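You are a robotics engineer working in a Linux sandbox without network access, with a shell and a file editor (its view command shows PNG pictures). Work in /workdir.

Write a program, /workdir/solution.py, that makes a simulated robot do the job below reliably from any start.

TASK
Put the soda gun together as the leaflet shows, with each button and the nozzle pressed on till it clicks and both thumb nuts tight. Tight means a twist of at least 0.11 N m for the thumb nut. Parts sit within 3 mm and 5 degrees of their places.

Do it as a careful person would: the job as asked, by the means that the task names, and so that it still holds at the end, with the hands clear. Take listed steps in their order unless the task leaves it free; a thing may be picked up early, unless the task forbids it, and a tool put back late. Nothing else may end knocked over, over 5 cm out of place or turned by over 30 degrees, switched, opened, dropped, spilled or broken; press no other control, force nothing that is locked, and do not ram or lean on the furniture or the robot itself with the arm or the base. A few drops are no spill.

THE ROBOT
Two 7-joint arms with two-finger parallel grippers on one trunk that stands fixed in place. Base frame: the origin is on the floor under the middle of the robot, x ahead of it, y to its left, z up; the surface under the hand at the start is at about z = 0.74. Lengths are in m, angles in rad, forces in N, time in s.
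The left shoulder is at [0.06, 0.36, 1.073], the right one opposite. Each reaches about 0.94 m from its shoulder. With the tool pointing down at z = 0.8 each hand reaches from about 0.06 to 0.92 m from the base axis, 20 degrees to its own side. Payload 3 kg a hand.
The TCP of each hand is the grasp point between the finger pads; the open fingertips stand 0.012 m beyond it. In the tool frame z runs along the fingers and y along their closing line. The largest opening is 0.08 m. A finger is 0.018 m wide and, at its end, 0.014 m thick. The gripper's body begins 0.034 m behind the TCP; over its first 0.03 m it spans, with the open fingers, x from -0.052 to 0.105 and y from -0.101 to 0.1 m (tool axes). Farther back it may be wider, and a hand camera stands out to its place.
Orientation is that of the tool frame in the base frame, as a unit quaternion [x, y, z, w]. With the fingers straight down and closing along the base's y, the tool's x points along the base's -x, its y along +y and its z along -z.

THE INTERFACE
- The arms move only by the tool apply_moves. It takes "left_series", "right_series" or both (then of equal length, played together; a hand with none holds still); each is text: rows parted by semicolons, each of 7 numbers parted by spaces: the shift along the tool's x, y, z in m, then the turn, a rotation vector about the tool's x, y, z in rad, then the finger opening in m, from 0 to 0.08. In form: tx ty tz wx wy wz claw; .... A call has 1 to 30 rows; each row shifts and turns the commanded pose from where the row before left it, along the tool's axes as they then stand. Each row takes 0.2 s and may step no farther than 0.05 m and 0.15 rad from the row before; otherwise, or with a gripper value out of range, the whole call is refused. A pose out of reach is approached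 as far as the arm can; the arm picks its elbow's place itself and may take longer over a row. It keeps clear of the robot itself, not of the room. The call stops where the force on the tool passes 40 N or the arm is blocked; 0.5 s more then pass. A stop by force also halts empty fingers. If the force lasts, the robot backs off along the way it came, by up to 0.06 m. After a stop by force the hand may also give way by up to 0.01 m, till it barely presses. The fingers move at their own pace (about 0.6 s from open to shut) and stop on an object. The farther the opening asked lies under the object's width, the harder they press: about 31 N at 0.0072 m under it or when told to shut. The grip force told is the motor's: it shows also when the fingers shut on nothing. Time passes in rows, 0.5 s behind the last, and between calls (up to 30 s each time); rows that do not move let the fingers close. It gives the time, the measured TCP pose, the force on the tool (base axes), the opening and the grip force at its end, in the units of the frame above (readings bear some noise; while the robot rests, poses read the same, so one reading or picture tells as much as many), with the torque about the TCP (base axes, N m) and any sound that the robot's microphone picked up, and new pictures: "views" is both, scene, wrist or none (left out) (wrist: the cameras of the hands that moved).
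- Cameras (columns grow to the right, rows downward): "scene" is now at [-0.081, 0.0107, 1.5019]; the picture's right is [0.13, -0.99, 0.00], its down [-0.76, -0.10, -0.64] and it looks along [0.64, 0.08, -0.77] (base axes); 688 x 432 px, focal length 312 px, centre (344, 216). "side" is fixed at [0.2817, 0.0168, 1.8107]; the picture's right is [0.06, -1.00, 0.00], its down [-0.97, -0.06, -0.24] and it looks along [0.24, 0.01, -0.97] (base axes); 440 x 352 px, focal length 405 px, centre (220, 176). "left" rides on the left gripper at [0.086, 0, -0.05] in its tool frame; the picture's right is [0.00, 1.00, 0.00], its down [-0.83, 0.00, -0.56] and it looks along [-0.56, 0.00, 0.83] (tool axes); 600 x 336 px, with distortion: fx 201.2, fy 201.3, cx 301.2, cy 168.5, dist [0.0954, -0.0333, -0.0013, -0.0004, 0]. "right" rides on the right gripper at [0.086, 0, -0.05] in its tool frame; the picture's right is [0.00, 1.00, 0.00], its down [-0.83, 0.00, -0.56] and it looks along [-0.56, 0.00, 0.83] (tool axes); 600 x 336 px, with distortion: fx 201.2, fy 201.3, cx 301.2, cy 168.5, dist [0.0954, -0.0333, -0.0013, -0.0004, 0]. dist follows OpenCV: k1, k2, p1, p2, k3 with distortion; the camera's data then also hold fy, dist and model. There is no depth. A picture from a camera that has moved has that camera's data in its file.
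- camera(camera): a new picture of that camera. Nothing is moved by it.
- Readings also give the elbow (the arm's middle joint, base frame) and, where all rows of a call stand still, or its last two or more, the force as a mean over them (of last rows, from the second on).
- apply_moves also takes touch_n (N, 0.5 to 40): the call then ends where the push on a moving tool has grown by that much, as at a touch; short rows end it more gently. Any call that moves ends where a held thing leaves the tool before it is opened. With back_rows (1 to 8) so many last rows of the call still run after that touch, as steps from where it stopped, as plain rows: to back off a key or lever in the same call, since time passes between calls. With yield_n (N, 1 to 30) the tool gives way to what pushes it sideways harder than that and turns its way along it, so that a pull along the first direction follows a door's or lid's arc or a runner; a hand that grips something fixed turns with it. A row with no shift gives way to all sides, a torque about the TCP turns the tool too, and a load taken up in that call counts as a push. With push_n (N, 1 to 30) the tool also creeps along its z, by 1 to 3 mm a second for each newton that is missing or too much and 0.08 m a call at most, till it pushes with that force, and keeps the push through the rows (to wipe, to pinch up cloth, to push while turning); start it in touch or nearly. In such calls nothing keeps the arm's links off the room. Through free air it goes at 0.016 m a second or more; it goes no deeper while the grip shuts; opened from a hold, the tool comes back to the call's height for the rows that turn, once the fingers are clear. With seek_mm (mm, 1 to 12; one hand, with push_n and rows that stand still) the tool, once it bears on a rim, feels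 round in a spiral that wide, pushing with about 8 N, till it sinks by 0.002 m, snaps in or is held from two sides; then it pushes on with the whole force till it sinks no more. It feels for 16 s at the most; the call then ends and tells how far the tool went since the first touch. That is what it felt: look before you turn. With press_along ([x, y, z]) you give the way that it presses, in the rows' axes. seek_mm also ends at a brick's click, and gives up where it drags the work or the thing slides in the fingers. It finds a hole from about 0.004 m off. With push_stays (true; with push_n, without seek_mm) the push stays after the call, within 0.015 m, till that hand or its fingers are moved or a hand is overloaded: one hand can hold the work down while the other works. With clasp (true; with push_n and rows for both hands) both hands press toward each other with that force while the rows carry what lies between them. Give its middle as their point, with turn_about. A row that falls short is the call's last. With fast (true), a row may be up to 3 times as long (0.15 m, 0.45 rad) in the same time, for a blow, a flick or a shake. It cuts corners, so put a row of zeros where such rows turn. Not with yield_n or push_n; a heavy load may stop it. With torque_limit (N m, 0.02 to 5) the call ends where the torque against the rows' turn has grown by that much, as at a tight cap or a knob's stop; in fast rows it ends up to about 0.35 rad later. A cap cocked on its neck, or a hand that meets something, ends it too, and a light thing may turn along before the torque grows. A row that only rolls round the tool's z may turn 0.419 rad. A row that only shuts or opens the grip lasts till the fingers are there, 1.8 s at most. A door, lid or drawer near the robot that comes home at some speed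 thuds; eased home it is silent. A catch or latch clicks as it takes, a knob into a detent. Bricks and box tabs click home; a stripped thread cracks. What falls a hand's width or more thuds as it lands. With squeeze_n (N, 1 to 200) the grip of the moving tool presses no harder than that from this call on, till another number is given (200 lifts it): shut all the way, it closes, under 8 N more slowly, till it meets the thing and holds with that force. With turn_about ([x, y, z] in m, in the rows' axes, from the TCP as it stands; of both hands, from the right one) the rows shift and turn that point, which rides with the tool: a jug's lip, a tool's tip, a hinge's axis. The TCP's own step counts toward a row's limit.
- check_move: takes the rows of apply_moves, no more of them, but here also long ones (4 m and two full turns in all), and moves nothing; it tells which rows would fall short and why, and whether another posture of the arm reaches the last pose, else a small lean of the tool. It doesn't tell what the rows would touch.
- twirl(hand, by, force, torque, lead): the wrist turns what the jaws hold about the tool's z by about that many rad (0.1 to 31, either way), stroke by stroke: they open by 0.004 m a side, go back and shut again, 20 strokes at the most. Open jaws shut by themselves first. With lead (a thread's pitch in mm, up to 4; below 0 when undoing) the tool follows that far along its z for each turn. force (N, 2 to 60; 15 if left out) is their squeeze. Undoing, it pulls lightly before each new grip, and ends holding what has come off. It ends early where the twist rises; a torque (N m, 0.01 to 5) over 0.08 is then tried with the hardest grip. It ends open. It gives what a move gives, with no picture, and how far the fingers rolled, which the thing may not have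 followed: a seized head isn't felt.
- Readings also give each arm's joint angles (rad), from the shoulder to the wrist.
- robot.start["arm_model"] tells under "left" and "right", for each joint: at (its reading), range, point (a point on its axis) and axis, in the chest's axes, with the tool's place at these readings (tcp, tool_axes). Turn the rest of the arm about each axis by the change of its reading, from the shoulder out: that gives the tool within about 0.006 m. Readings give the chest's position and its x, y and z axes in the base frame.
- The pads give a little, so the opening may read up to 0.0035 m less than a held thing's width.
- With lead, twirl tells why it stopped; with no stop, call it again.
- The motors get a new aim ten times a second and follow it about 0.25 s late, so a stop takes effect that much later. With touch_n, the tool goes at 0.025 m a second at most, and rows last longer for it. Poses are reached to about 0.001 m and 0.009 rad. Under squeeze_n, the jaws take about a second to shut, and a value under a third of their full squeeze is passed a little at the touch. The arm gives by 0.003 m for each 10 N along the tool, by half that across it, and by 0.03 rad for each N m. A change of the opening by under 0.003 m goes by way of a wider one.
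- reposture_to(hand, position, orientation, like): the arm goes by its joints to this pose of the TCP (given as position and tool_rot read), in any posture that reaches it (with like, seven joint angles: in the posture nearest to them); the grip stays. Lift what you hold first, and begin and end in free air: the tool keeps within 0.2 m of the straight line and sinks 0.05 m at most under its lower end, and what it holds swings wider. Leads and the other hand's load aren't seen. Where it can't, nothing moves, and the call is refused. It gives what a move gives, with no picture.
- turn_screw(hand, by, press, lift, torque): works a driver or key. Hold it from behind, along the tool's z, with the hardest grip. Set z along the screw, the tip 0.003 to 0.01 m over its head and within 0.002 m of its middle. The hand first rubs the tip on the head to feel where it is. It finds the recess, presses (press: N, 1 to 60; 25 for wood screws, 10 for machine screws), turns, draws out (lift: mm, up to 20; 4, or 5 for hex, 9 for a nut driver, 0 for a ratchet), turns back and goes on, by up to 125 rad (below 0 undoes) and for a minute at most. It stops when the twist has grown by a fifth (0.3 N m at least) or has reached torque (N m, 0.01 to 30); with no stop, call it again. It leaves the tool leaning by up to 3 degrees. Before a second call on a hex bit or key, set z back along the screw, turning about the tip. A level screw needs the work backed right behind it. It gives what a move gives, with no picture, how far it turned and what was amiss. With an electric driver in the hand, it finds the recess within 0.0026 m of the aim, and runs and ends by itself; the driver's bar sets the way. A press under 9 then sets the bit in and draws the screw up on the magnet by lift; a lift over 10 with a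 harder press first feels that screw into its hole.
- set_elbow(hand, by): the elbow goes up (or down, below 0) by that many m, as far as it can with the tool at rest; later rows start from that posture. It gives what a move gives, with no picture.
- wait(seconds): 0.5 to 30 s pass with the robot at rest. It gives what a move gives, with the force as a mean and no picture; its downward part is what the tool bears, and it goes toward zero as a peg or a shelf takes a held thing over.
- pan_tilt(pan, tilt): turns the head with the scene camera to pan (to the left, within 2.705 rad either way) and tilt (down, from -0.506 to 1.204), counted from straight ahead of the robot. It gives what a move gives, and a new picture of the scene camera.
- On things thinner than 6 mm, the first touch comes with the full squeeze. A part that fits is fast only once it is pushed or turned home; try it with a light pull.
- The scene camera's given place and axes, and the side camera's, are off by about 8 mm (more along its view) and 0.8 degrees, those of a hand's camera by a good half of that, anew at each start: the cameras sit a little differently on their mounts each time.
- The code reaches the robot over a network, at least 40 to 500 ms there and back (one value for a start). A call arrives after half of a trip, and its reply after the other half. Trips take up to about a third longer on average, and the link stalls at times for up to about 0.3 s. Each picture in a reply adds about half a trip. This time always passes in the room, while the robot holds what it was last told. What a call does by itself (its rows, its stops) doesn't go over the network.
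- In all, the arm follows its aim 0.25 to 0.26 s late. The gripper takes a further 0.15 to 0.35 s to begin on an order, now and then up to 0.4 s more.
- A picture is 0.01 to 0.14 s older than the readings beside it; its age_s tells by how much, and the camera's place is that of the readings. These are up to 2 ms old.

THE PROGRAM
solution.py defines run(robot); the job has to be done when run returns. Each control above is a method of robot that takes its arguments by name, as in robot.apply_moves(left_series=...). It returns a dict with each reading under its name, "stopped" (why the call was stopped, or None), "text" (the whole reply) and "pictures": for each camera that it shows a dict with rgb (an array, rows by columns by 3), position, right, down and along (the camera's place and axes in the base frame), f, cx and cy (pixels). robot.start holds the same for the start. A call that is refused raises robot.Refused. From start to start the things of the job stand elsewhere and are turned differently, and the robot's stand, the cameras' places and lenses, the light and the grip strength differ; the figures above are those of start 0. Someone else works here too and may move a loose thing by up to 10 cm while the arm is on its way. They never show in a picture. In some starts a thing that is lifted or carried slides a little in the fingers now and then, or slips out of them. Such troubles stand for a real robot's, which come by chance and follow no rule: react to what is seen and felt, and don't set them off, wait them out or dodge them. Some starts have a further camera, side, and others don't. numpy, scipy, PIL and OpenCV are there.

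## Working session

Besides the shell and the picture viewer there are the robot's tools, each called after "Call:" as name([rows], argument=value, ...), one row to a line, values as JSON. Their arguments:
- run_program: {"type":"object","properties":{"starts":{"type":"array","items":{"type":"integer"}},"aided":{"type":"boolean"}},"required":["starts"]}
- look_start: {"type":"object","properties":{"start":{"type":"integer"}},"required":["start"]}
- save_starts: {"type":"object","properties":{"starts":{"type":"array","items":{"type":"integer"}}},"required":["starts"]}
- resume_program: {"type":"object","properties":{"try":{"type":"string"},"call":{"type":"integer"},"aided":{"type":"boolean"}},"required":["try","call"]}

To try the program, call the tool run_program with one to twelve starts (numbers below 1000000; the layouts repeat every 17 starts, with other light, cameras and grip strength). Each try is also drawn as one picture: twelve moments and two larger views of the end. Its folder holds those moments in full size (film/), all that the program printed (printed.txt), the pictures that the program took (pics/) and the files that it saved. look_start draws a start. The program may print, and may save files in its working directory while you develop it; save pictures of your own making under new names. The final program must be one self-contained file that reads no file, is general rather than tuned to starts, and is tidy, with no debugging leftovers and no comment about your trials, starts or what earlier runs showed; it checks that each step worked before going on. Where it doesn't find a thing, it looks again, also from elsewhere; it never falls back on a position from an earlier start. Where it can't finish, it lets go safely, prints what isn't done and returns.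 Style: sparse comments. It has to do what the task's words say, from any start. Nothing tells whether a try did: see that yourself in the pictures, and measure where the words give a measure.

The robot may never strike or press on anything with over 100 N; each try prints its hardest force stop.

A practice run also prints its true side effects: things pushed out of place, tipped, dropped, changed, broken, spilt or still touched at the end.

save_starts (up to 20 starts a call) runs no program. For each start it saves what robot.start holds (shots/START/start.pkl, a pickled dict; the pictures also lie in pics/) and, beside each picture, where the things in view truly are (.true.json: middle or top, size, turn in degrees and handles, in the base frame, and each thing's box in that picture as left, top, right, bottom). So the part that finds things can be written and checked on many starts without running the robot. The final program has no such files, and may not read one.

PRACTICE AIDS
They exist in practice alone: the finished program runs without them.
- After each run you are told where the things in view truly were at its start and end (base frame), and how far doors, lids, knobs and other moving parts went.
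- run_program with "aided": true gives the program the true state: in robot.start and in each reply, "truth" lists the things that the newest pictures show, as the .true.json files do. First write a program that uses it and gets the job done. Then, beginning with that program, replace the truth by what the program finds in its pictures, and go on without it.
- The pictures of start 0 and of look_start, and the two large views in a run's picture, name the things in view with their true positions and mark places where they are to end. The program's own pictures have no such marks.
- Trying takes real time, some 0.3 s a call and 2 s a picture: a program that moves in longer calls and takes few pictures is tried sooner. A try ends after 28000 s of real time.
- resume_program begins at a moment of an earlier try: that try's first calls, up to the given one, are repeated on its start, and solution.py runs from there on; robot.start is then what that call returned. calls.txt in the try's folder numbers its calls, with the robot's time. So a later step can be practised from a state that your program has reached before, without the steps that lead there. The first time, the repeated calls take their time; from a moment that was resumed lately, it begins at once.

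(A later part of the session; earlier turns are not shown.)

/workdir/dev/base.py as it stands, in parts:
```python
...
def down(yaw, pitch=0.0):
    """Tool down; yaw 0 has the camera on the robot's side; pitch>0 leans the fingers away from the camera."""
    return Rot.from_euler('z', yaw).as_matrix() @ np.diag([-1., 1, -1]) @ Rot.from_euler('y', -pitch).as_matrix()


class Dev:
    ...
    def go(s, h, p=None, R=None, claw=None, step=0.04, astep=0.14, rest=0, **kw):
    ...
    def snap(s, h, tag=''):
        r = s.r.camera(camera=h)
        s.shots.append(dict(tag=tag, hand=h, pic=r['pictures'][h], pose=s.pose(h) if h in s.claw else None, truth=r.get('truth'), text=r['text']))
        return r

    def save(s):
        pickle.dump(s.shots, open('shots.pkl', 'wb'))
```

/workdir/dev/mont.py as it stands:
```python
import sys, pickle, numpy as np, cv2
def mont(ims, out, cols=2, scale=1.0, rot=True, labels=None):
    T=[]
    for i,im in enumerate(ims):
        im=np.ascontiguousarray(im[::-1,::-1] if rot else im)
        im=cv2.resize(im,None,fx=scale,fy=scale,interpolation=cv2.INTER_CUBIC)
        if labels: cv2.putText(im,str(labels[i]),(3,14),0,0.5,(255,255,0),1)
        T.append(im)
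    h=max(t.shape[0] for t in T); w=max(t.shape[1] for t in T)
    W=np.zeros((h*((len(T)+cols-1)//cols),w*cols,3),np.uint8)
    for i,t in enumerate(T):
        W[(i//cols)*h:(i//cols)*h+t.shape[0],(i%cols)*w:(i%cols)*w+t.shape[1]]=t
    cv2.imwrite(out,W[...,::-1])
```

View /workdir/v/a.png

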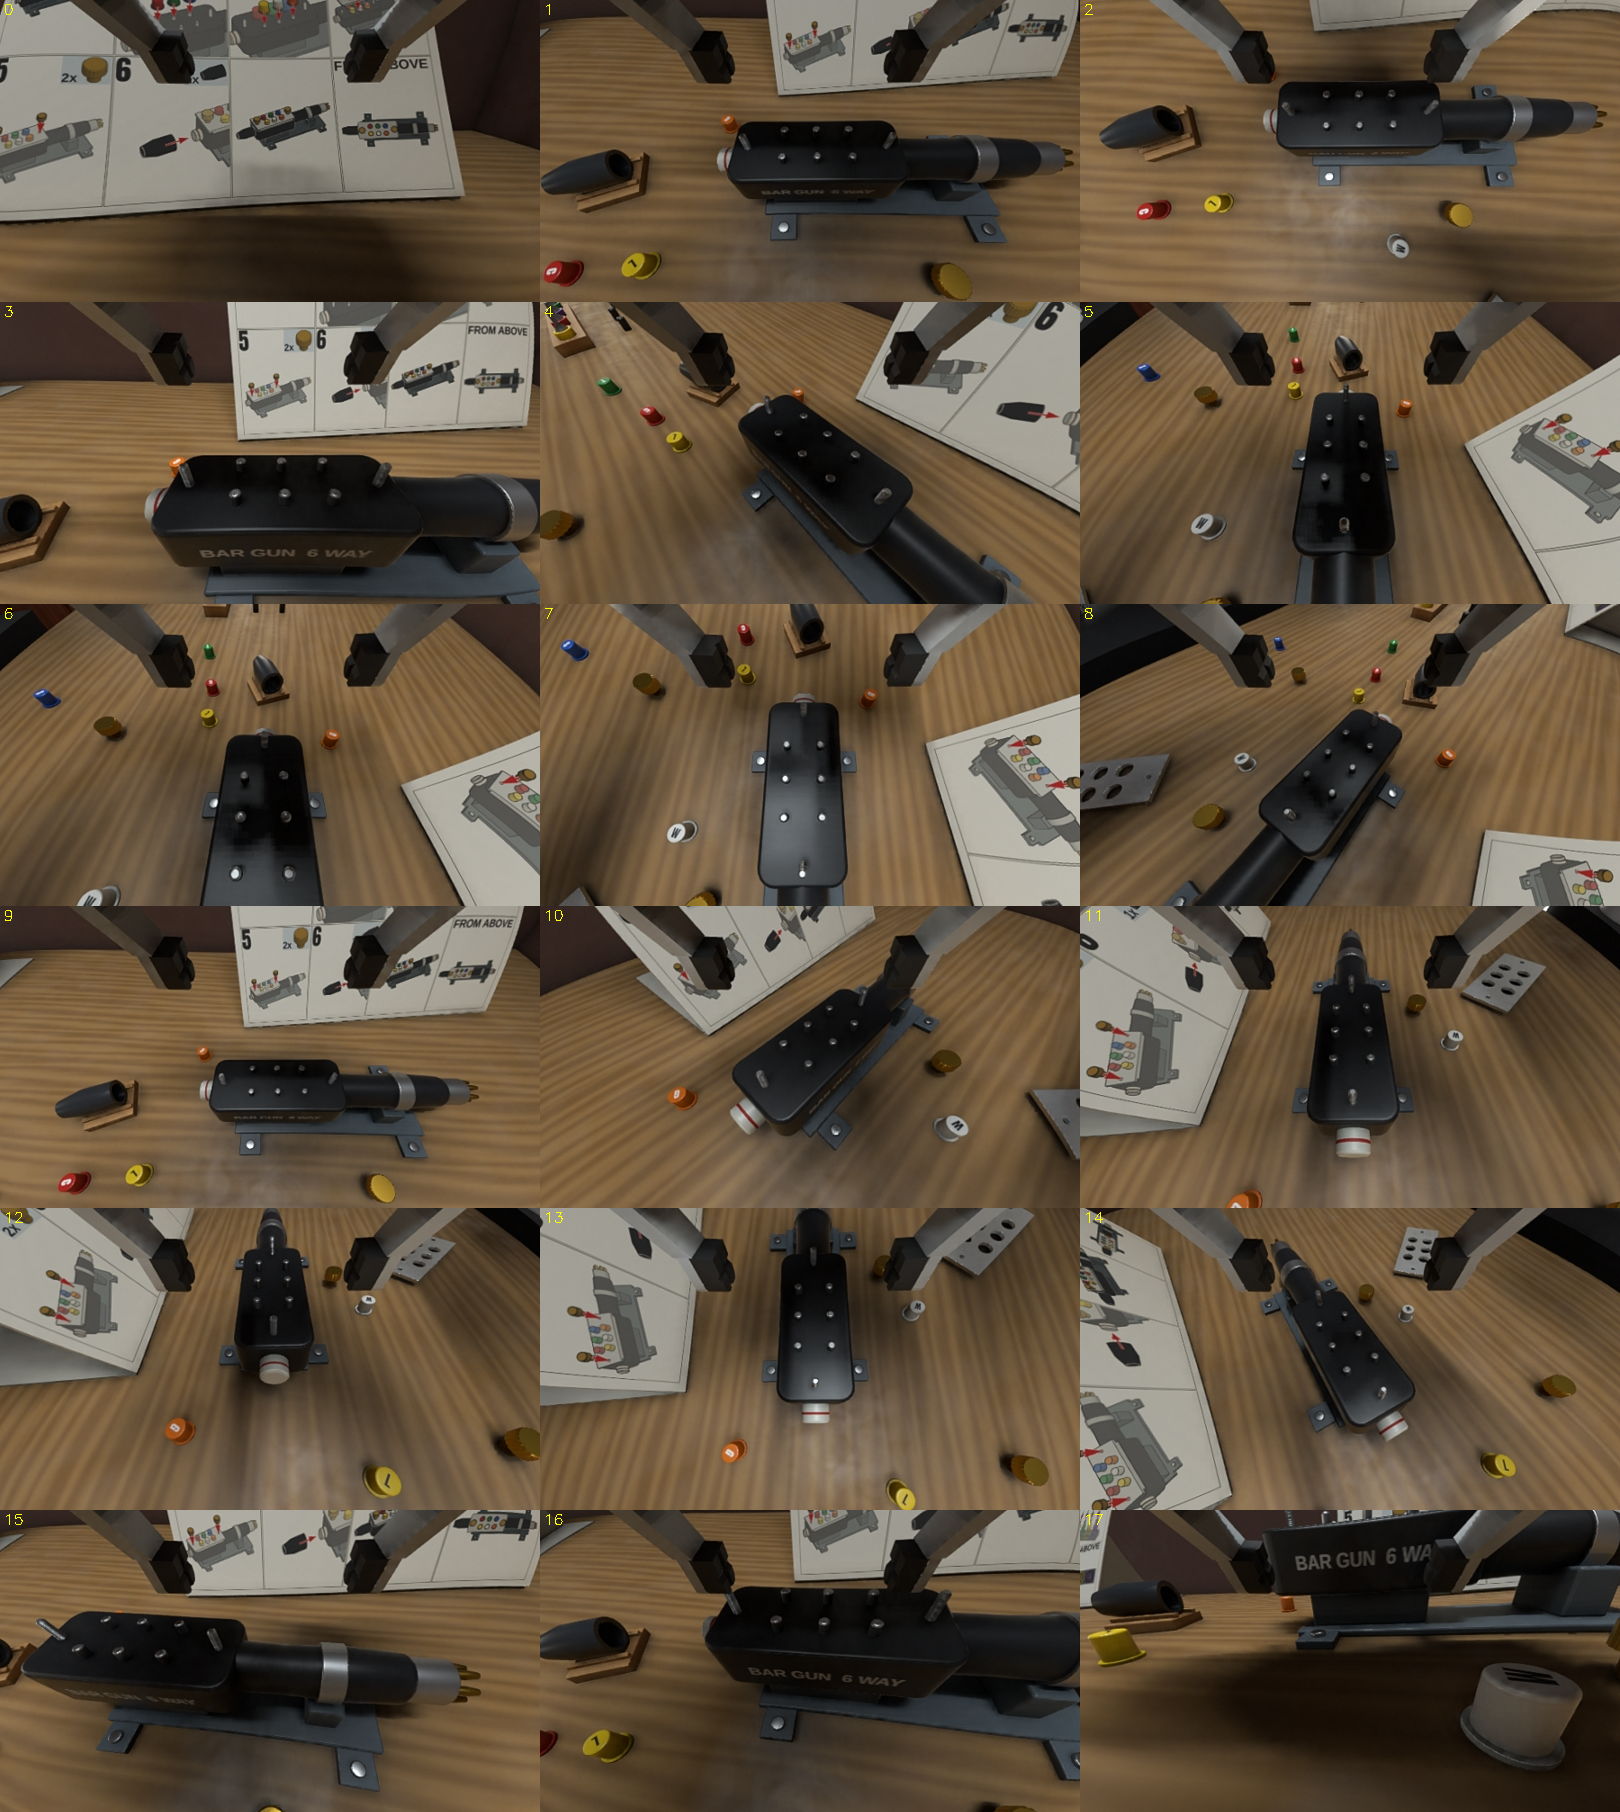

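View /workdir/v/b.png

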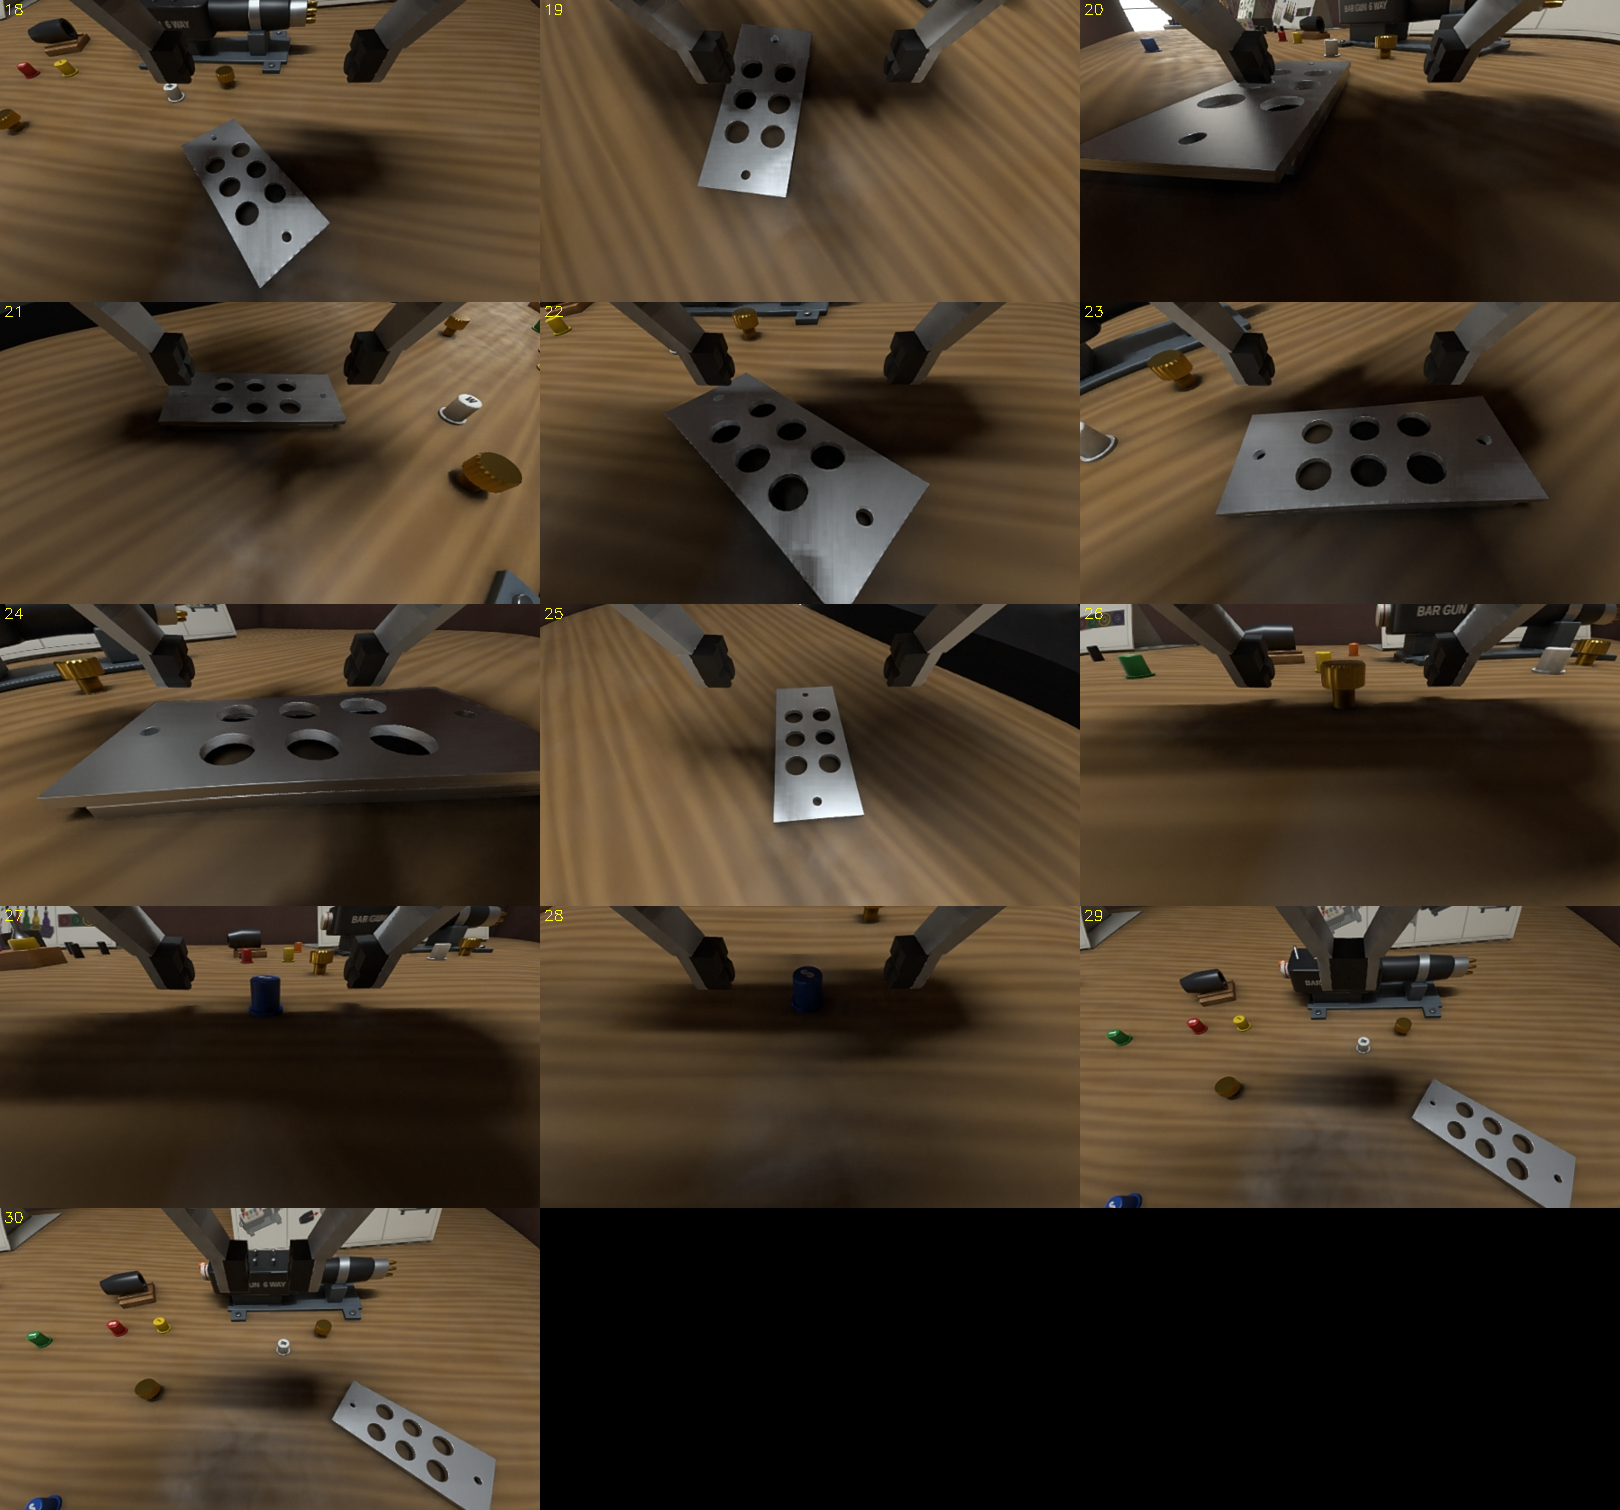

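```bash
cd /workdir; cat > dev/geo.py <<'EOF'
import pickle, numpy as np, cv2
from scipy.spatial.transform import Rotation as Rot
from scipy.optimize import least_squares
class V:
    def __init__(s, pic):
        s.rgb=pic['rgb']; s.p=np.array(pic['position'],float)
        s.R=Rot.from_matrix(np.array([pic['right'],pic['down'],pic['along']]).T).as_matrix()
        s.K=np.array([[pic['f'],0,pic['cx']],[0,pic.get('fy',pic['f']),pic['cy']],[0,0,1.]]); s.dist=np.array(pic.get('dist',[0]*5),float)
    def pose(s,m):
        return s.p+s.R@m[:3], s.R@Rot.from_rotvec(m[3:6]).as_matrix()
    def proj(s,P,m):
        p,R=s.pose(m); c=(np.asarray(P)-p)@R
        x,y=c[...,0]/c[...,2],c[...,1]/c[...,2]; k1,k2,p1,p2,k3=s.dist; r2=x*x+y*y; g=1+k1*r2+k2*r2*r2
        f=1+(m[6] if len(m)>6 else 0)
        o=m[7:9] if len(m)>7 else (0,0)
        return np.stack([f*s.K[0,0]*(x*g+2*p1*x*y+p2*(r2+2*x*x))+s.K[0,2]+o[0], f*s.K[1,1]*(y*g+p1*(r2+2*y*y)+2*p2*x*y)+s.K[1,2]+o[1]],-1)
    def rays(s,uv,m):
        p,R=s.pose(m); uv=np.asarray(uv,float).reshape(-1,1,2)
        if len(m)>7: uv=uv-m[7:9]
        K=s.K.copy()
        if len(m)>6: K[0,0]*=1+m[6]; K[1,1]*=1+m[6]
        n=cv2.undistortPointsIter(uv,K,s.dist,None,None,(3,30,1e-8))[:,0]
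        d=np.c_[n,np.ones(len(n))]@R.T
        return p,d/np.linalg.norm(d,axis=1,keepdims=True)
    def plane(s,uv,z,m):
        p,d=s.rays(uv,m); return p+d*((z-p[2])/d[:,2:])
    def ortho(s,m,c,z,half,res,yaw=0):
        a=np.arange(-half[0],half[0],res); b=np.arange(-half[1],half[1],res)
        A,B=np.meshgrid(a,b)
        u=np.array([np.sin(yaw),-np.cos(yaw),0]); v=np.array([-np.cos(yaw),-np.sin(yaw),0])
        P=np.array([c[0],c[1],z])+A[...,None]*u+B[...,None]*v
        uv=s.proj(P,m).astype(np.float32)
        return cv2.remap(s.rgb,uv[...,0],uv[...,1],cv2.INTER_CUBIC)
def tri(p1,d1,p2,d2):
    b=(d1*d2).sum(1); w=p2-p1; e=d1@w; f=d2@w
    t1=(e-b*f)/(1-b*b); t2=(b*e-f)/(1-b*b)
    return (p1+d1*t1[:,None]+p2+d2*t2[:,None])/2, t1, t2
EOF
cat > dev/ba.py <<'EOF'
import sys; sys.path.insert(0,'dev')
from geo import *
S=pickle.load(open('runs/003_start0/shots.pkl','rb'))
S=S[:20]+S[29:]+pickle.load(open('runs/002_start0/shots.pkl','rb'))
Vs=[V(s['pic']) for s in S]
sift=cv2.SIFT_create(contrastThreshold=0.01,enable_precise_upscale=True)
F=[]
for v in Vs:
    g=cv2.cvtColor(v.rgb,cv2.COLOR_RGB2GRAY); mask=np.full(g.shape,255,np.uint8); mask[238:,:]=0
    k,d=sift.detectAndCompute(g,mask); F.append((np.array([x.pt for x in k]),d,np.array([x.size for x in k])))
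m=np.zeros(9); M=[]
bf=cv2.BFMatcher()
def res(m,i,j,a,b):
    p1,d1=Vs[i].rays(a,m); p2,d2=Vs[j].rays(b,m); P,t1,t2=tri(p1,d1,p2,d2)
    n=np.cross(d1,d2); n/=np.linalg.norm(n,axis=1,keepdims=True)
    return (n@(p2-p1))/(abs(t1)+abs(t2))*200,P,t1
for i in range(len(Vs)):
    for j in range(i):
        if np.linalg.norm(Vs[i].p-Vs[j].p)<0.02: continue
        mm=[x for x,y in bf.knnMatch(F[i][1],F[j][1],2) if x.distance<0.7*y.distance and F[i][2][x.queryIdx]<8]
        if len(mm)<5: continue
        a=F[i][0][[x.queryIdx for x in mm]]; b=F[j][0][[x.trainIdx for x in mm]]
        r,P,t=res(m,i,j,a,b); ok=(abs(r)<6)&(P[:,2]>0.72)&(P[:,2]<1.0)&(t>0.05)&(t<0.5)
        if ok.sum()>=4: M.append((i,j,a[ok],b[ok]))
print(len(M),sum(len(x[2]) for x in M))
for n in (6,9):
    f=lambda x: np.concatenate([res(np.r_[x,np.zeros(9-n)],*k)[0] for k in M])
    o=least_squares(f,np.zeros(n),loss='cauchy',f_scale=0.3,x_scale=[1e-3]*3+[5e-3]*3+[1e-2,1,1][:n-6])
    print(np.round(o.x,5),np.median(abs(o.fun)), np.round(np.sqrt(np.diag(np.linalg.inv(o.jac.T@o.jac)))*0.3,5))
    m=np.r_[o.x,np.zeros(9-n)]
    P=np.concatenate([res(m,*k)[1] for k in M]); z=P[:,2]; print('table z',np.median(z[abs(z-0.74)<0.004]),(abs(z-0.74)<0.004).sum())
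    np.save(f'dev/m0_{n}.npy',m)
print({k:v for k,v in S[0]['pic'].items() if k!='rgb'})
EOF
python3 dev/ba.py; python3 -c "
import pickle,numpy as np
from scipy.spatial.transform import Rotation as Rot
for i in range(17):
    s=pickle.load(open(f'/workdir/shots/{i}/start.pkl','rb'))
    for h in ('left',):
        p=s['pictures'][h]; R=Rot.from_quat(s[h+'_tool_rot']).as_matrix()
        print(i,h,p['rgb'].shape,p['f'],p['fy'],p['cx'],p['cy'],p['dist'],np.round(R.T@(p['position']-s[h+'_position']),4),np.round(R.T@p['along'],3), s['pictures']['scene']['f'])
"
```

```text
220 4601
[-5.00e-05 -1.93e-03  2.40e-03  6.41e-03  6.24e-03  2.49e-03] 0.10354032039300311 [8.0e-05 1.2e-04 9.0e-05 2.9e-04 3.0e-04 1.7e-04]
table z 0.7404558832614961 438
[-1.4000e-04 -2.0100e-03  2.4500e-03  7.7100e-03  6.0500e-03  2.4800e-03
 -1.1000e-04 -2.0600e-01 -3.8965e-01] 0.10317647043917277 [1.0000e-04 1.3000e-04 1.5000e-04 5.8000e-04 3.6000e-04 1.8000e-04
 7.8000e-04 1.1993e-01 1.4810e-01]
table z 0.7404058299983164 438
{'position': array([ 0.7048, -0.1708,  0.8521]), 'right': array([0.004, 1.   , 0.002]), 'down': array([ 0.3658, -0.0032,  0.9307]), 'along': array([ 0.9307, -0.0029, -0.3658]), 'f': 201.2, 'cx': 301.2, 'cy': 168.5, 'fy': 201.3, 'dist': array([ 0.0954, -0.0333, -0.0013, -0.0004,  0.    ]), 'model': 'radial', 'age_s': 0.026}
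0 left (336, 600, 3) 201.2 201.3 301.2 168.5 [ 0.0954 -0.0333 -0.0013 -0.0004  0.    ] [ 0.0859 -0.0005 -0.0499] [-0.562  0.001  0.827] 312.1
1 left (336, 600, 3) 201.2 201.3 301.2 168.5 [ 0.0954 -0.0333 -0.0013 -0.0004  0.    ] [ 0.0855 -0.0005 -0.0501] [-0.562  0.     0.827] 353.8
2 left (336, 600, 3) 201.2 201.3 301.2 168.5 [ 0.0954 -0.0333 -0.0013 -0.0004  0.    ] [ 0.0858  0.0005 -0.05  ] [-0.563 -0.001  0.826] 281.7
3 left (336, 600, 3) 201.2 201.3 301.2 168.5 [ 0.0954 -0.0333 -0.0013 -0.0004  0.    ] [ 0.0858  0.0003 -0.0503] [-0.563  0.001  0.826] 321.3
4 left (336, 600, 3) 201.2 201.3 301.2 168.5 [ 0.0954 -0.0333 -0.0013 -0.0004  0.    ] [ 0.0858 -0.0004 -0.0502] [-0.561 -0.     0.828] 318.9
5 left (336, 600, 3) 201.2 201.3 301.2 168.5 [ 0.0954 -0.0333 -0.0013 -0.0004  0.    ] [ 0.0859 -0.0003 -0.05  ] [-0.563 -0.     0.826] 297.4
6 left (336, 600, 3) 201.2 201.3 301.2 168.5 [ 0.0954 -0.0333 -0.0013 -0.0004  0.    ] [ 0.0866 -0.0006 -0.0498] [-0.562  0.     0.827] 324.6
7 left (336, 600, 3) 201.2 201.3 301.2 168.5 [ 0.0954 -0.0333 -0.0013 -0.0004  0.    ] [ 0.0867 -0.0002 -0.0502] [-0.562 -0.     0.827] 345.1
8 left (336, 600, 3) 201.2 201.3 301.2 168.5 [ 0.0954 -0.0333 -0.0013 -0.0004  0.    ] [ 0.0865  0.0003 -0.0504] [-0.562 -0.     0.827] 261.8
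9 left (336, 600, 3) 201.2 201.3 301.2 168.5 [ 0.0954 -0.0333 -0.0013 -0.0004  0.    ] [ 0.0865 -0.0009 -0.0501] [-0.562  0.003  0.827] 300.0
10 left (336, 600, 3) 201.2 201.3 301.2 168.5 [ 0.0954 -0.0333 -0.0013 -0.0004  0.    ] [ 0.0864  0.0005 -0.0501] [-0.563  0.001  0.826] 351.9
11 left (336, 600, 3) 201.2 201.3 301.2 168.5 [ 0.0954 -0.0333 -0.0013 -0.0004  0.    ] [ 0.0858  0.0003 -0.0504] [-0.562  0.003  0.827] 282.0
12 left (336, 600, 3) 201.2 201.3 301.2 168.5 [ 0.0954 -0.0333 -0.0013 -0.0004  0.    ] [ 0.0866 -0.0001 -0.0503] [-0.562  0.     0.827] 344.3
13 left (336, 600, 3) 201.2 201.3 301.2 168.5 [ 0.0954 -0.0333 -0.0013 -0.0004  0.    ] [ 0.086   0.0002 -0.0504] [-0.563  0.     0.826] 269.3
14 left (336, 600, 3) 201.2 201.3 301.2 168.5 [ 0.0954 -0.0333 -0.0013 -0.0004  0.    ] [ 0.087   0.0002 -0.0504] [-0.562 -0.     0.827] 264.4
15 left (336, 600, 3) 201.2 201.3 301.2 168.5 [ 0.0954 -0.0333 -0.0013 -0.0004  0.    ] [ 0.0867 -0.0001 -0.0501] [-0.561  0.     0.828] 312.8
16 left (336, 600, 3) 201.2 201.3 301.2 168.5 [ 0.0954 -0.0333 -0.0013 -0.0004  0.    ] [ 0.0857  0.0001 -0.0502] [-0.563  0.001  0.826] 347.3
```

```bash
cd /workdir; python3 -c "
import sys; sys.path.insert(0,'dev')
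from geo import *
S=pickle.load(open('runs/003_start0/shots.pkl','rb'))
A=[]
for s in S:
    v=V(s['pic']); p,R=s['pose']
    A.append(np.r_[R.T@(v.p-p)*1e3, Rot.from_matrix(R.T@v.R).as_rotvec()])
A=np.array(A); print(np.round(A[::3],3)); print(A.mean(0),A.std(0))
Rm=Rot.from_rotvec(A[:,3:]).mean().as_matrix(); print(Rm)
m=np.load('dev/m0_6.npy')
from mont import mont
ims=[V(S[i]['pic']).ortho(m,(0.685,0.02),z,(0.09,0.04),0.00025) for z in (0.800,0.808) for i in (2,7,13)]
mont([ims[i] for i in (0,3,1,4,2,5)],'v/a.png',2,1,False)
"
```

```text
[[ 85.542  -0.587 -50.66   -0.467  -0.466   1.521]
 [ 85.811  -0.804 -51.012  -0.468  -0.465   1.519]
 [ 86.901  -0.276 -52.007  -0.471  -0.466   1.519]
 [ 85.889  -1.047 -51.178  -0.468  -0.466   1.519]
 [ 86.328   0.145 -50.824  -0.467  -0.466   1.519]
 [ 86.467  -0.394 -50.666  -0.468  -0.469   1.521]
 [ 86.32   -0.329 -51.523  -0.467  -0.466   1.519]
 [ 85.509   0.226 -51.187  -0.469  -0.466   1.516]
 [ 85.53   -0.254 -50.305  -0.469  -0.463   1.523]
 [ 85.982  -0.752 -50.452  -0.468  -0.467   1.52 ]
 [ 86.098  -0.695 -50.752  -0.468  -0.466   1.519]]
[ 85.98979583  -0.42345609 -50.95138728  -0.46817339  -0.46655817
   1.51946602] [0.61212407 0.58981658 0.38965786 0.00133868 0.00148236 0.00166305]
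[[ 6.09022194e-04 -8.27190288e-01 -5.61921575e-01]
 [ 9.99999431e-01  1.17685443e-05  1.06649584e-03]
 [-8.75582001e-04 -5.61921905e-01  8.27189825e-01]]
```

View /workdir/v/a.png

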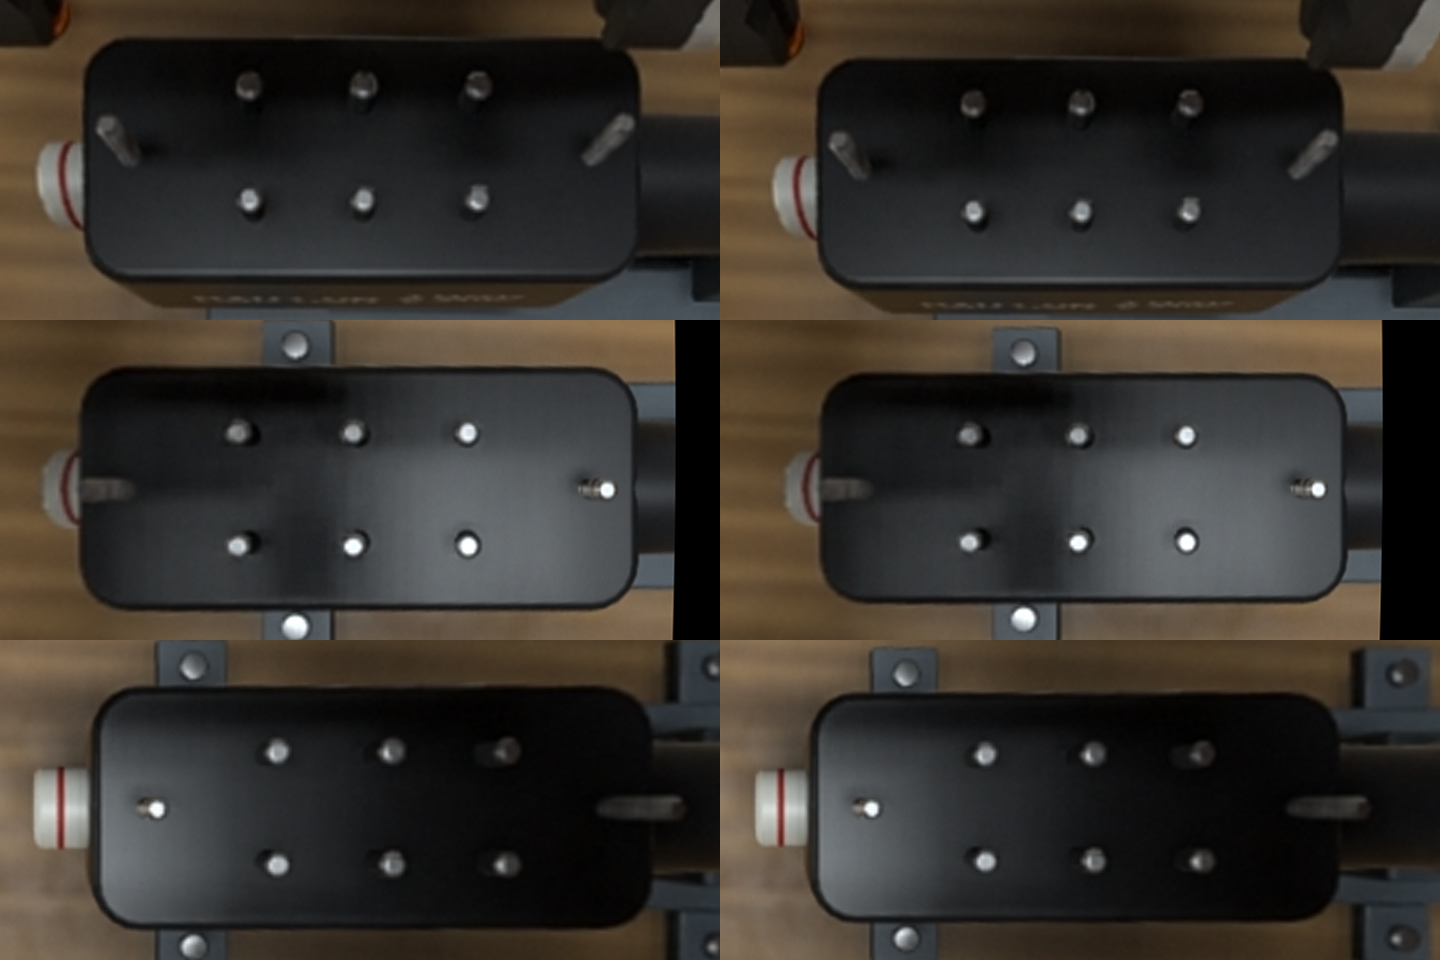

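```bash
cd /workdir; cat > dev/e3.py <<'EOF'

def run(robot):
    d = Dev(robot)
    d.go('left', [0.40, 0.55, 1.05], down(0))
    h = 'right'
    d.go(h, [0.685, 0.0, 0.88], down(0))
    def rec(r):
        d.shots.append(dict(pic=r['pictures'][h], pose=d.pose(h), cmd=d.cmd[h], q=d.last[h + '_joint angles']))
    rec(d.snap(h)); d.shots.pop(-2)
    for i in range(2):
        d.last = robot.wait(seconds=0.5)
        rec(d.snap(h)); d.shots.pop(-2)
    for k in range(3):
        for st in [.0004] * 5 + [-.0004] * 3:
            p = d.cmd[h][0].copy()
            p[k] += st
            rec(d.go(h, p, views='wrist'))
    d.go(h, [0.685, 0.05, 0.88], down(0), views='wrist'); rec(d.last)
    d.go(h, views='wrist'); rec(d.last)
    d.go(h, [0.685, -0.05, 0.88], down(0), views='wrist', rest=2); rec(d.last)
    d.go(h, views='wrist'); rec(d.last)
    print(robot.check_move(right_series='0 0.2 0 0 0 0 0.08; -0.1 0 0 0 0 0 0.08; 0 0 0 0 0 3 0.08'))
    print(robot.check_move(right_series='0 0.02 0 0 0 0 0.08'))
    r = robot.apply_moves(right_series='; '.join(['0 0.04 0 0 0 0 0.08'] * 7))
    print(r)
    d.save()
EOF
cat dev/base.py dev/e3.py > solution.py
```

```text
(no output)
```

Call:
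run_program(starts=[0])

```text
start 0: the program ran to its end; ended at 37 s after 38 calls; force stops 0; side effects: none; picture: runs/004_start0/film.png
truly, at the start (base frame, m): button plate middle [0.462, -0.129, 0.744], turned 44.0 degrees; red button middle [0.605, 0.223, 0.748], turned -165.0 degrees; green button middle [0.584, 0.318, 0.748], turned -169.0 degrees; blue button middle [0.399, 0.192, 0.748], turned -44.0 degrees; yellow button middle [0.61, 0.161, 0.748], turned 143.0 degrees; white button middle [0.568, -0.019, 0.748], turned -17.0 degrees; orange button middle [0.761, 0.128, 0.748], turned 58.0 degrees; thumb nut middle [0.504, 0.139, 0.75], turned 176.0 degrees; thumb nut middle [0.598, -0.077, 0.75], turned 75.0 degrees; nozzle middle [0.682, 0.234, 0.765], turned -167.0 degrees; nozzle rest middle [0.686, 0.226, 0.747], turned -69.0 degrees; yellow dasher middle [0.573, 0.493, 0.776], turned 90.0 degrees; dust cap middle [0.658, 0.505, 0.75], turned 90.0 degrees; red dasher middle [0.573, 0.551, 0.776], turned 90.0 degrees; dust cap middle [0.718, 0.505, 0.75], turned 90.0 degrees; dust cap middle [0.658, 0.565, 0.75], turned 90.0 degrees
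truly, at the end (base frame, m): button plate middle [0.462, -0.129, 0.744], turned 44.0 degrees; red button middle [0.605, 0.223, 0.748], turned -165.0 degrees; green button middle [0.584, 0.318, 0.748], turned -169.0 degrees; blue button middle [0.399, 0.192, 0.748], turned -44.0 degrees; yellow button middle [0.61, 0.161, 0.748], turned 143.0 degrees; white button middle [0.568, -0.019, 0.748], turned -17.0 degrees; orange button middle [0.761, 0.128, 0.748], turned 58.0 degrees; thumb nut middle [0.504, 0.139, 0.75], turned 176.0 degrees; thumb nut middle [0.598, -0.077, 0.75], turned 75.0 degrees; nozzle middle [0.682, 0.234, 0.765], turned -167.0 degrees; nozzle rest middle [0.686, 0.226, 0.747], turned -69.0 degrees; red dasher middle [0.573, 0.551, 0.776], turned 90.0 degrees; yellow dasher middle [0.573, 0.493, 0.776], turned 90.0 degrees; purple dasher middle [0.573, 0.609, 0.776], turned 90.0 degrees; drying block middle [0.573, 0.58, 0.75], turned -90.0 degrees; green dasher middle [0.573, 0.667, 0.776], turned 90.0 degrees
, 0.04, 0.01] w 0.0803 0.0 None
{'stopped': None, 'text': 'right hand would fall short: row 2, 3 (row 2: the arm is stretched; short by 0.1 m and 0.0 rad; no clear posture reaches the last pose from here)', 'right hand would fall short': 'row 2, 3 (row 2: the arm is stretched; short by 0.1 m and 0.0 rad; no clear posture reaches the last pose from here)', 'pictures': {}}
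{'stopped': None, 'text': 'every row is in reach', 'every row is in reach': '', 'pictures': {}}
{'stopped': None, 'text': "time: 36.5\nleft_position: [0.4005, 0.548, 1.0496]\nleft_tool_rot: [0.0, 1.0, 0.0, 0.0]\nleft_force: [-0.2, 0.2, 0.0]\nleft_moment: [0.05, 0.0, 0.0]\nleft_gripper_width: 0.0802\nleft_gripper_force: 0.0\nleft_joint angles: [-0.208, -0.482, -0.284, 2.597, -0.154, 1.016, -0.379]\nleft_elbow: [-0.0213, 0.3659, 1.3912]\nright_position: [0.681, 0.1555, 0.8811]\nright_tool_rot: [-0.001, 1.0, 0.0, 0.0]\nright_force: [-0.2, -0.2, 0.0]\nright_moment: [0.01, 0.02, -0.03]\nright_gripper_width: 0.0803\nright_gripper_force: 0.0\nright_joint angles: [0.661, 1.295, 0.112, 0.469, -0.11, 1.379, 0.712]\nright_elbow: [0.3135, -0.1515, 1.0813]\nright hand out of reach, approached as far as the arm can: row 6 (row 6: the arm is stretched; short by 0.036 m and 0.0 rad)\nright joints allow a turn about the tool's z of: [1.396, -4.363]\nchest position: [-0.0001, 0.0002, 1.073]\nchest axes: [[1.0, 0.0001, 0.0], [-0.0001, 1.0, 0.0], [0.0, 0.0, 1.0]]\nhead pan, tilt: [0.129, 0.874]", 'time': 36.5, 'left_position': [0.4005, 0.548, 1.0496], 'left_tool_rot': [0.0, 1.0, 0.0, 0.0], 'left_force': [-0.2, 0.2, 0.0], 'left_moment': [0.05, 0.0, 0.0], 'left_gripper_width': 0.0802, 'left_gripper_force': 0.0, 'left_joint angles': [-0.208, -0.482, -0.284, 2.597, -0.154, 1.016, -0.379], 'left_elbow': [-0.0213, 0.3659, 1.3912], 'right_position': [0.681, 0.1555, 0.8811], 'right_tool_rot': [-0.001, 1.0, 0.0, 0.0], 'right_force': [-0.2, -0.2, 0.0], 'right_moment': [0.01, 0.02, -0.03], 'right_gripper_width': 0.0803, 'right_gripper_force': 0.0, 'right_joint angles': [0.661, 1.295, 0.112, 0.469, -0.11, 1.379, 0.712], 'right_elbow': [0.3135, -0.1515, 1.0813], 'right hand out of reach, approached as far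 as the arm can': 'row 6 (row 6: the arm is stretched; short by 0.036 m and 0.0 rad)', "right joints allow a turn about the tool's z of": [1.396, -4.363], 'chest position': [-0.0001, 0.0002, 1.073], 'chest axes': [[1.0, 0.0001, 0.0], [-0.0001, 1.0, 0.0], [0.0, 0.0, 1.0]], 'head pan, tilt': [0.129, 0.874], 'pictures': {}}
```

```bash
cd /workdir; tail -3 runs/004_start0/printed.txt | cut -c1-900; tail -1 runs/004_start0/printed.txt | grep -o "'text.*" | cut -c1-1200;  python3 -c "
import sys; sys.path.insert(0,'dev')
from geo import *
np.set_printoptions(suppress=True,linewidth=200)
S=pickle.load(open('runs/004_start0/shots.pkl','rb'))
m=np.load('dev/m0_6.npy')
Rm=np.array([[0,-0.8272,-0.5619],[1,0,0],[0,-0.5619,0.8272]])
ref=None
for s in S:
    v=V(s['pic']); p,R=s['pose']; Rt=v.R@Rm.T; pc=v.p-Rt@[0.086,0,-0.05]
    o=cv2.cvtColor(v.ortho(m,(0.685,0.02),0.812,(0.05,0.025),0.00025),cv2.COLOR_RGB2GRAY).astype(np.float32)
    if ref is None: ref=o
    W=np.eye(2,3,dtype=np.float32); cv2.findTransformECC(ref,o,W,cv2.MOTION_TRANSLATION)
    c=np.array([0.685,0,0.88])
    print('cmd',np.round((s['cmd'][0]-c)*1e3,1),'read',np.round((p-c)*1e3,1),'cam',np.round((pc-c)*1e3,1),'img shift',np.round(W[:,2]*0.25,2),s['q'][:4])
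"
```

```text
{'stopped': None, 'text': 'right hand would fall short: row 2, 3 (row 2: the arm is stretched; short by 0.1 m and 0.0 rad; no clear posture reaches the last pose from here)', 'right hand would fall short': 'row 2, 3 (row 2: the arm is stretched; short by 0.1 m and 0.0 rad; no clear posture reaches the last pose from here)', 'pictures': {}}
{'stopped': None, 'text': 'every row is in reach', 'every row is in reach': '', 'pictures': {}}
{'stopped': None, 'text': "time: 36.5\nleft_position: [0.4005, 0.548, 1.0496]\nleft_tool_rot: [0.0, 1.0, 0.0, 0.0]\nleft_force: [-0.2, 0.2, 0.0]\nleft_moment: [0.05, 0.0, 0.0]\nleft_gripper_width: 0.0802\nleft_gripper_force: 0.0\nleft_joint angles: [-0.208, -0.482, -0.284, 2.597, -0.154, 1.016, -0.379]\nleft_elbow: [-0.0213, 0.3659, 1.3912]\nright_position: [0.681, 0.1555, 0.8811]\nright_tool_rot: [-0.001, 1.0, 0.0, 0.0]\nright_force: [-0.2, -0.2, 0.0]\nright_moment: [0.01, 0.02, -0.03]\nright_gripper_width: 0.0803\nright_gripper_force: 0.0\nright_joint angles: [0.661, 1.295, 0.112, 0.469, -0.11, 1.379, 0.712]\nright_elbow: [0.3135, -0.1515, 1.0813]\nright hand out of reach, approached as far as the arm can: row 6 (row 6: the arm is stretched; short by 0.036 m and 0.0 rad)\nright joints allow a turn about the tool's z of: [1.396, -4.363]\nchest position: [-0.0001, 0.0002, 1.073]\nchest a
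'text': "time: 36.5\nleft_position: [0.4005, 0.548, 1.0496]\nleft_tool_rot: [0.0, 1.0, 0.0, 0.0]\nleft_force: [-0.2, 0.2, 0.0]\nleft_moment: [0.05, 0.0, 0.0]\nleft_gripper_width: 0.0802\nleft_gripper_force: 0.0\nleft_joint angles: [-0.208, -0.482, -0.284, 2.597, -0.154, 1.016, -0.379]\nleft_elbow: [-0.0213, 0.3659, 1.3912]\nright_position: [0.681, 0.1555, 0.8811]\nright_tool_rot: [-0.001, 1.0, 0.0, 0.0]\nright_force: [-0.2, -0.2, 0.0]\nright_moment: [0.01, 0.02, -0.03]\nright_gripper_width: 0.0803\nright_gripper_force: 0.0\nright_joint angles: [0.661, 1.295, 0.112, 0.469, -0.11, 1.379, 0.712]\nright_elbow: [0.3135, -0.1515, 1.0813]\nright hand out of reach, approached as far as the arm can: row 6 (row 6: the arm is stretched; short by 0.036 m and 0.0 rad)\nright joints allow a turn about the tool's z of: [1.396, -4.363]\nchest position: [-0.0001, 0.0002, 1.073]\nchest axes: [[1.0, 0.0001, 0.0], [-0.0001, 1.0, 0.0], [0.0, 0.0, 1.0]]\nhead pan, tilt: [0.129, 0.874]", 'time': 36.5, 'left_position': [0.4005, 0.548, 1.0496], 'left_tool_rot': [0.0, 1.0, 0.0, 0.0], 'left_force': [-0.2, 0.2, 0.0], 'left_moment': [0.05, 0.0, 0.0], 'left_gripper_width': 0.0802, 'left_gripper_force': 0.0, 'le
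cmd [0. 0. 0.] read [0.9 1.7 1.7] cam [0.2 0.6 1.1] img shift [-0.  0.] [0.41, 0.757, 0.147, 1.445]
cmd [0. 0. 0.] read [0.3 0.9 0.8] cam [0.3 0.1 1.7] img shift [-0.17 -0.91] [0.408, 0.754, 0.147, 1.454]
cmd [0. 0. 0.] read [0.3 0.8 0.8] cam [0.3 0.1 1.7] img shift [-0.21 -0.95] [0.408, 0.754, 0.147, 1.454]
cmd [0.4 0.  0. ] read [ 1.4 -0.1  0.8] cam [ 1.6 -0.8  1.8] img shift [-0.3 -1.2] [0.407, 0.756, 0.147, 1.45]
cmd [0.8 0.  0. ] read [1.3 0.  0.8] cam [ 1.5 -0.6  1.7] img shift [-0.32 -1.11] [0.407, 0.756, 0.147, 1.45]
cmd [1.2 0.  0. ] read [ 1.6 -1.1  0.7] cam [ 1.5 -1.8  1.8] img shift [-0.26 -1.09] [0.407, 0.754, 0.147, 1.454]
cmd [1.6 0.  0. ] read [ 2.5 -0.4  0.4] cam [ 2.5 -0.9  1.5] img shift [-0.66 -0.69] [0.407, 0.759, 0.147, 1.445]
cmd [2. 0. 0.] read [ 2.5 -0.6  0.5] cam [ 2.6 -1.   1.6] img shift [-0.35 -1.03] [0.407, 0.759, 0.147, 1.447]
cmd [1.6 0.  0. ] read [ 2.5 -0.5  0.5] cam [ 2.6 -1.   1.6] img shift [-0.32 -1.03] [0.407, 0.759, 0.147, 1.445]
cmd [1.2 0.  0. ] read [ 1.5 -0.7  0.3] cam [ 1.7 -1.1  1.5] img shift [-0.28 -1.09] [0.407, 0.756, 0.147, 1.452]
cmd [0.8 0.  0. ] read [ 1.6 -0.8  0.3] cam [ 1.8 -1.2  1.5] img shift [-0.2  -1.11] [0.407, 0.756, 0.147, 1.452]
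cmd [0.8 0.4 0. ] read [1.4 0.5 0.7] cam [ 1.5 -0.1  1.6] img shift [-0.25 -1.07] [0.408, 0.757, 0.147, 1.449]
cmd [0.8 0.8 0. ] read [1.4 0.4 0.7] cam [ 1.5 -0.2  1.5] img shift [-0.24 -1.  ] [0.408, 0.757, 0.147, 1.449]
cmd [0.8 1.2 0. ] read [0.3 1.5 0.5] cam [0.4 0.6 1.4] img shift [-0.19 -0.86] [0.41, 0.756, 0.147, 1.452]
cmd [0.8 1.6 0. ] read [ 0.5  1.4 -0.4] cam [0.3 0.5 0.7] img shift [-0.11 -0.91] [0.41, 0.757, 0.147, 1.452]
cmd [0.8 2.  0. ] read [ 0.6  2.  -0.2] cam [0.7 1.3 0.7] img shift [-0.09 -0.89] [0.41, 0.761, 0.147, 1.447]
cmd [0.8 1.6 0. ] read [0.9 1.8 0.1] cam [1.  1.1 1. ] img shift [-0.11 -0.88] [0.41, 0.759, 0.147, 1.447]
cmd [0.8 1.2 0. ] read [ 1.   0.7 -0.3] cam [1.2 0.3 1. ] img shift [-0.35 -1.1 ] [0.408, 0.757, 0.147, 1.45]
cmd [0.8 0.8 0. ] read [ 1.   0.8 -0.2] cam [1.2 0.4 1. ] img shift [-0.41 -1.09] [0.408, 0.757, 0.147, 1.45]
cmd [0.8 0.8 0.4] read [ 1.4 -0.   0.9] cam [ 1.5 -0.8  2.2] img shift [-0.18 -1.36] [0.408, 0.756, 0.147, 1.452]
cmd [0.8 0.8 0.8] read [1.3 0.1 0.7] cam [ 1.4 -0.7  2.1] img shift [-0.25 -1.33] [0.408, 0.756, 0.147, 1.452]
cmd [0.8 0.8 1.2] read [ 0.7 -0.1  0.7] cam [ 0.6 -0.7  1.7] img shift [-0.16 -0.76] [0.408, 0.754, 0.147, 1.456]
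cmd [0.8 0.8 1.6] read [ 0.7 -0.1  0.6] cam [ 0.6 -0.7  1.5] img shift [-0.33 -0.8 ] [0.408, 0.754, 0.147, 1.456]
cmd [0.8 0.8 2. ] read [1.5 1.  1.8] cam [1.4 0.2 2.7] img shift [-0.13 -0.83] [0.408, 0.757, 0.147, 1.447]
cmd [0.8 0.8 1.6] read [1.6 0.9 1.8] cam [1.5 0.2 2.6] img shift [-0.14 -0.9 ] [0.408, 0.757, 0.147, 1.447]
cmd [0.8 0.8 1.2] read [1.5 0.7 0.7] cam [1.7 0.3 1.5] img shift [-0.12 -1.06] [0.408, 0.757, 0.147, 1.447]
cmd [0.8 0.8 0.8] read [1.5 0.7 0.7] cam [1.7 0.3 1.6] img shift [-0.14 -1.11] [0.408, 0.757, 0.147, 1.447]
cmd [ 0. 50.  0.] read [ 2.3 50.9 -1.4] cam [ 2.3 50.  -0.5] img shift [ 0.26 -0.65] [0.478, 0.86, 0.147, 1.272]
cmd [ 0. 50.  0.] read [ 1.8 51.  -1.9] cam [ 1.9 50.  -1.2] img shift [ 0.32 -0.62] [0.476, 0.859, 0.147, 1.278]
cmd [  0. -50.   0.] read [  1.2 -50.1  -0.8] cam [  1.5 -50.7  -0. ] img shift [-0.81 -1.05] [0.346, 0.684, 0.138, 1.583]
cmd [  0. -50.   0.] read [  1.4 -50.   -0.6] cam [  1.7 -50.6   0.1] img shift [-0.65 -1.1 ] [0.346, 0.684, 0.138, 1.583]
```

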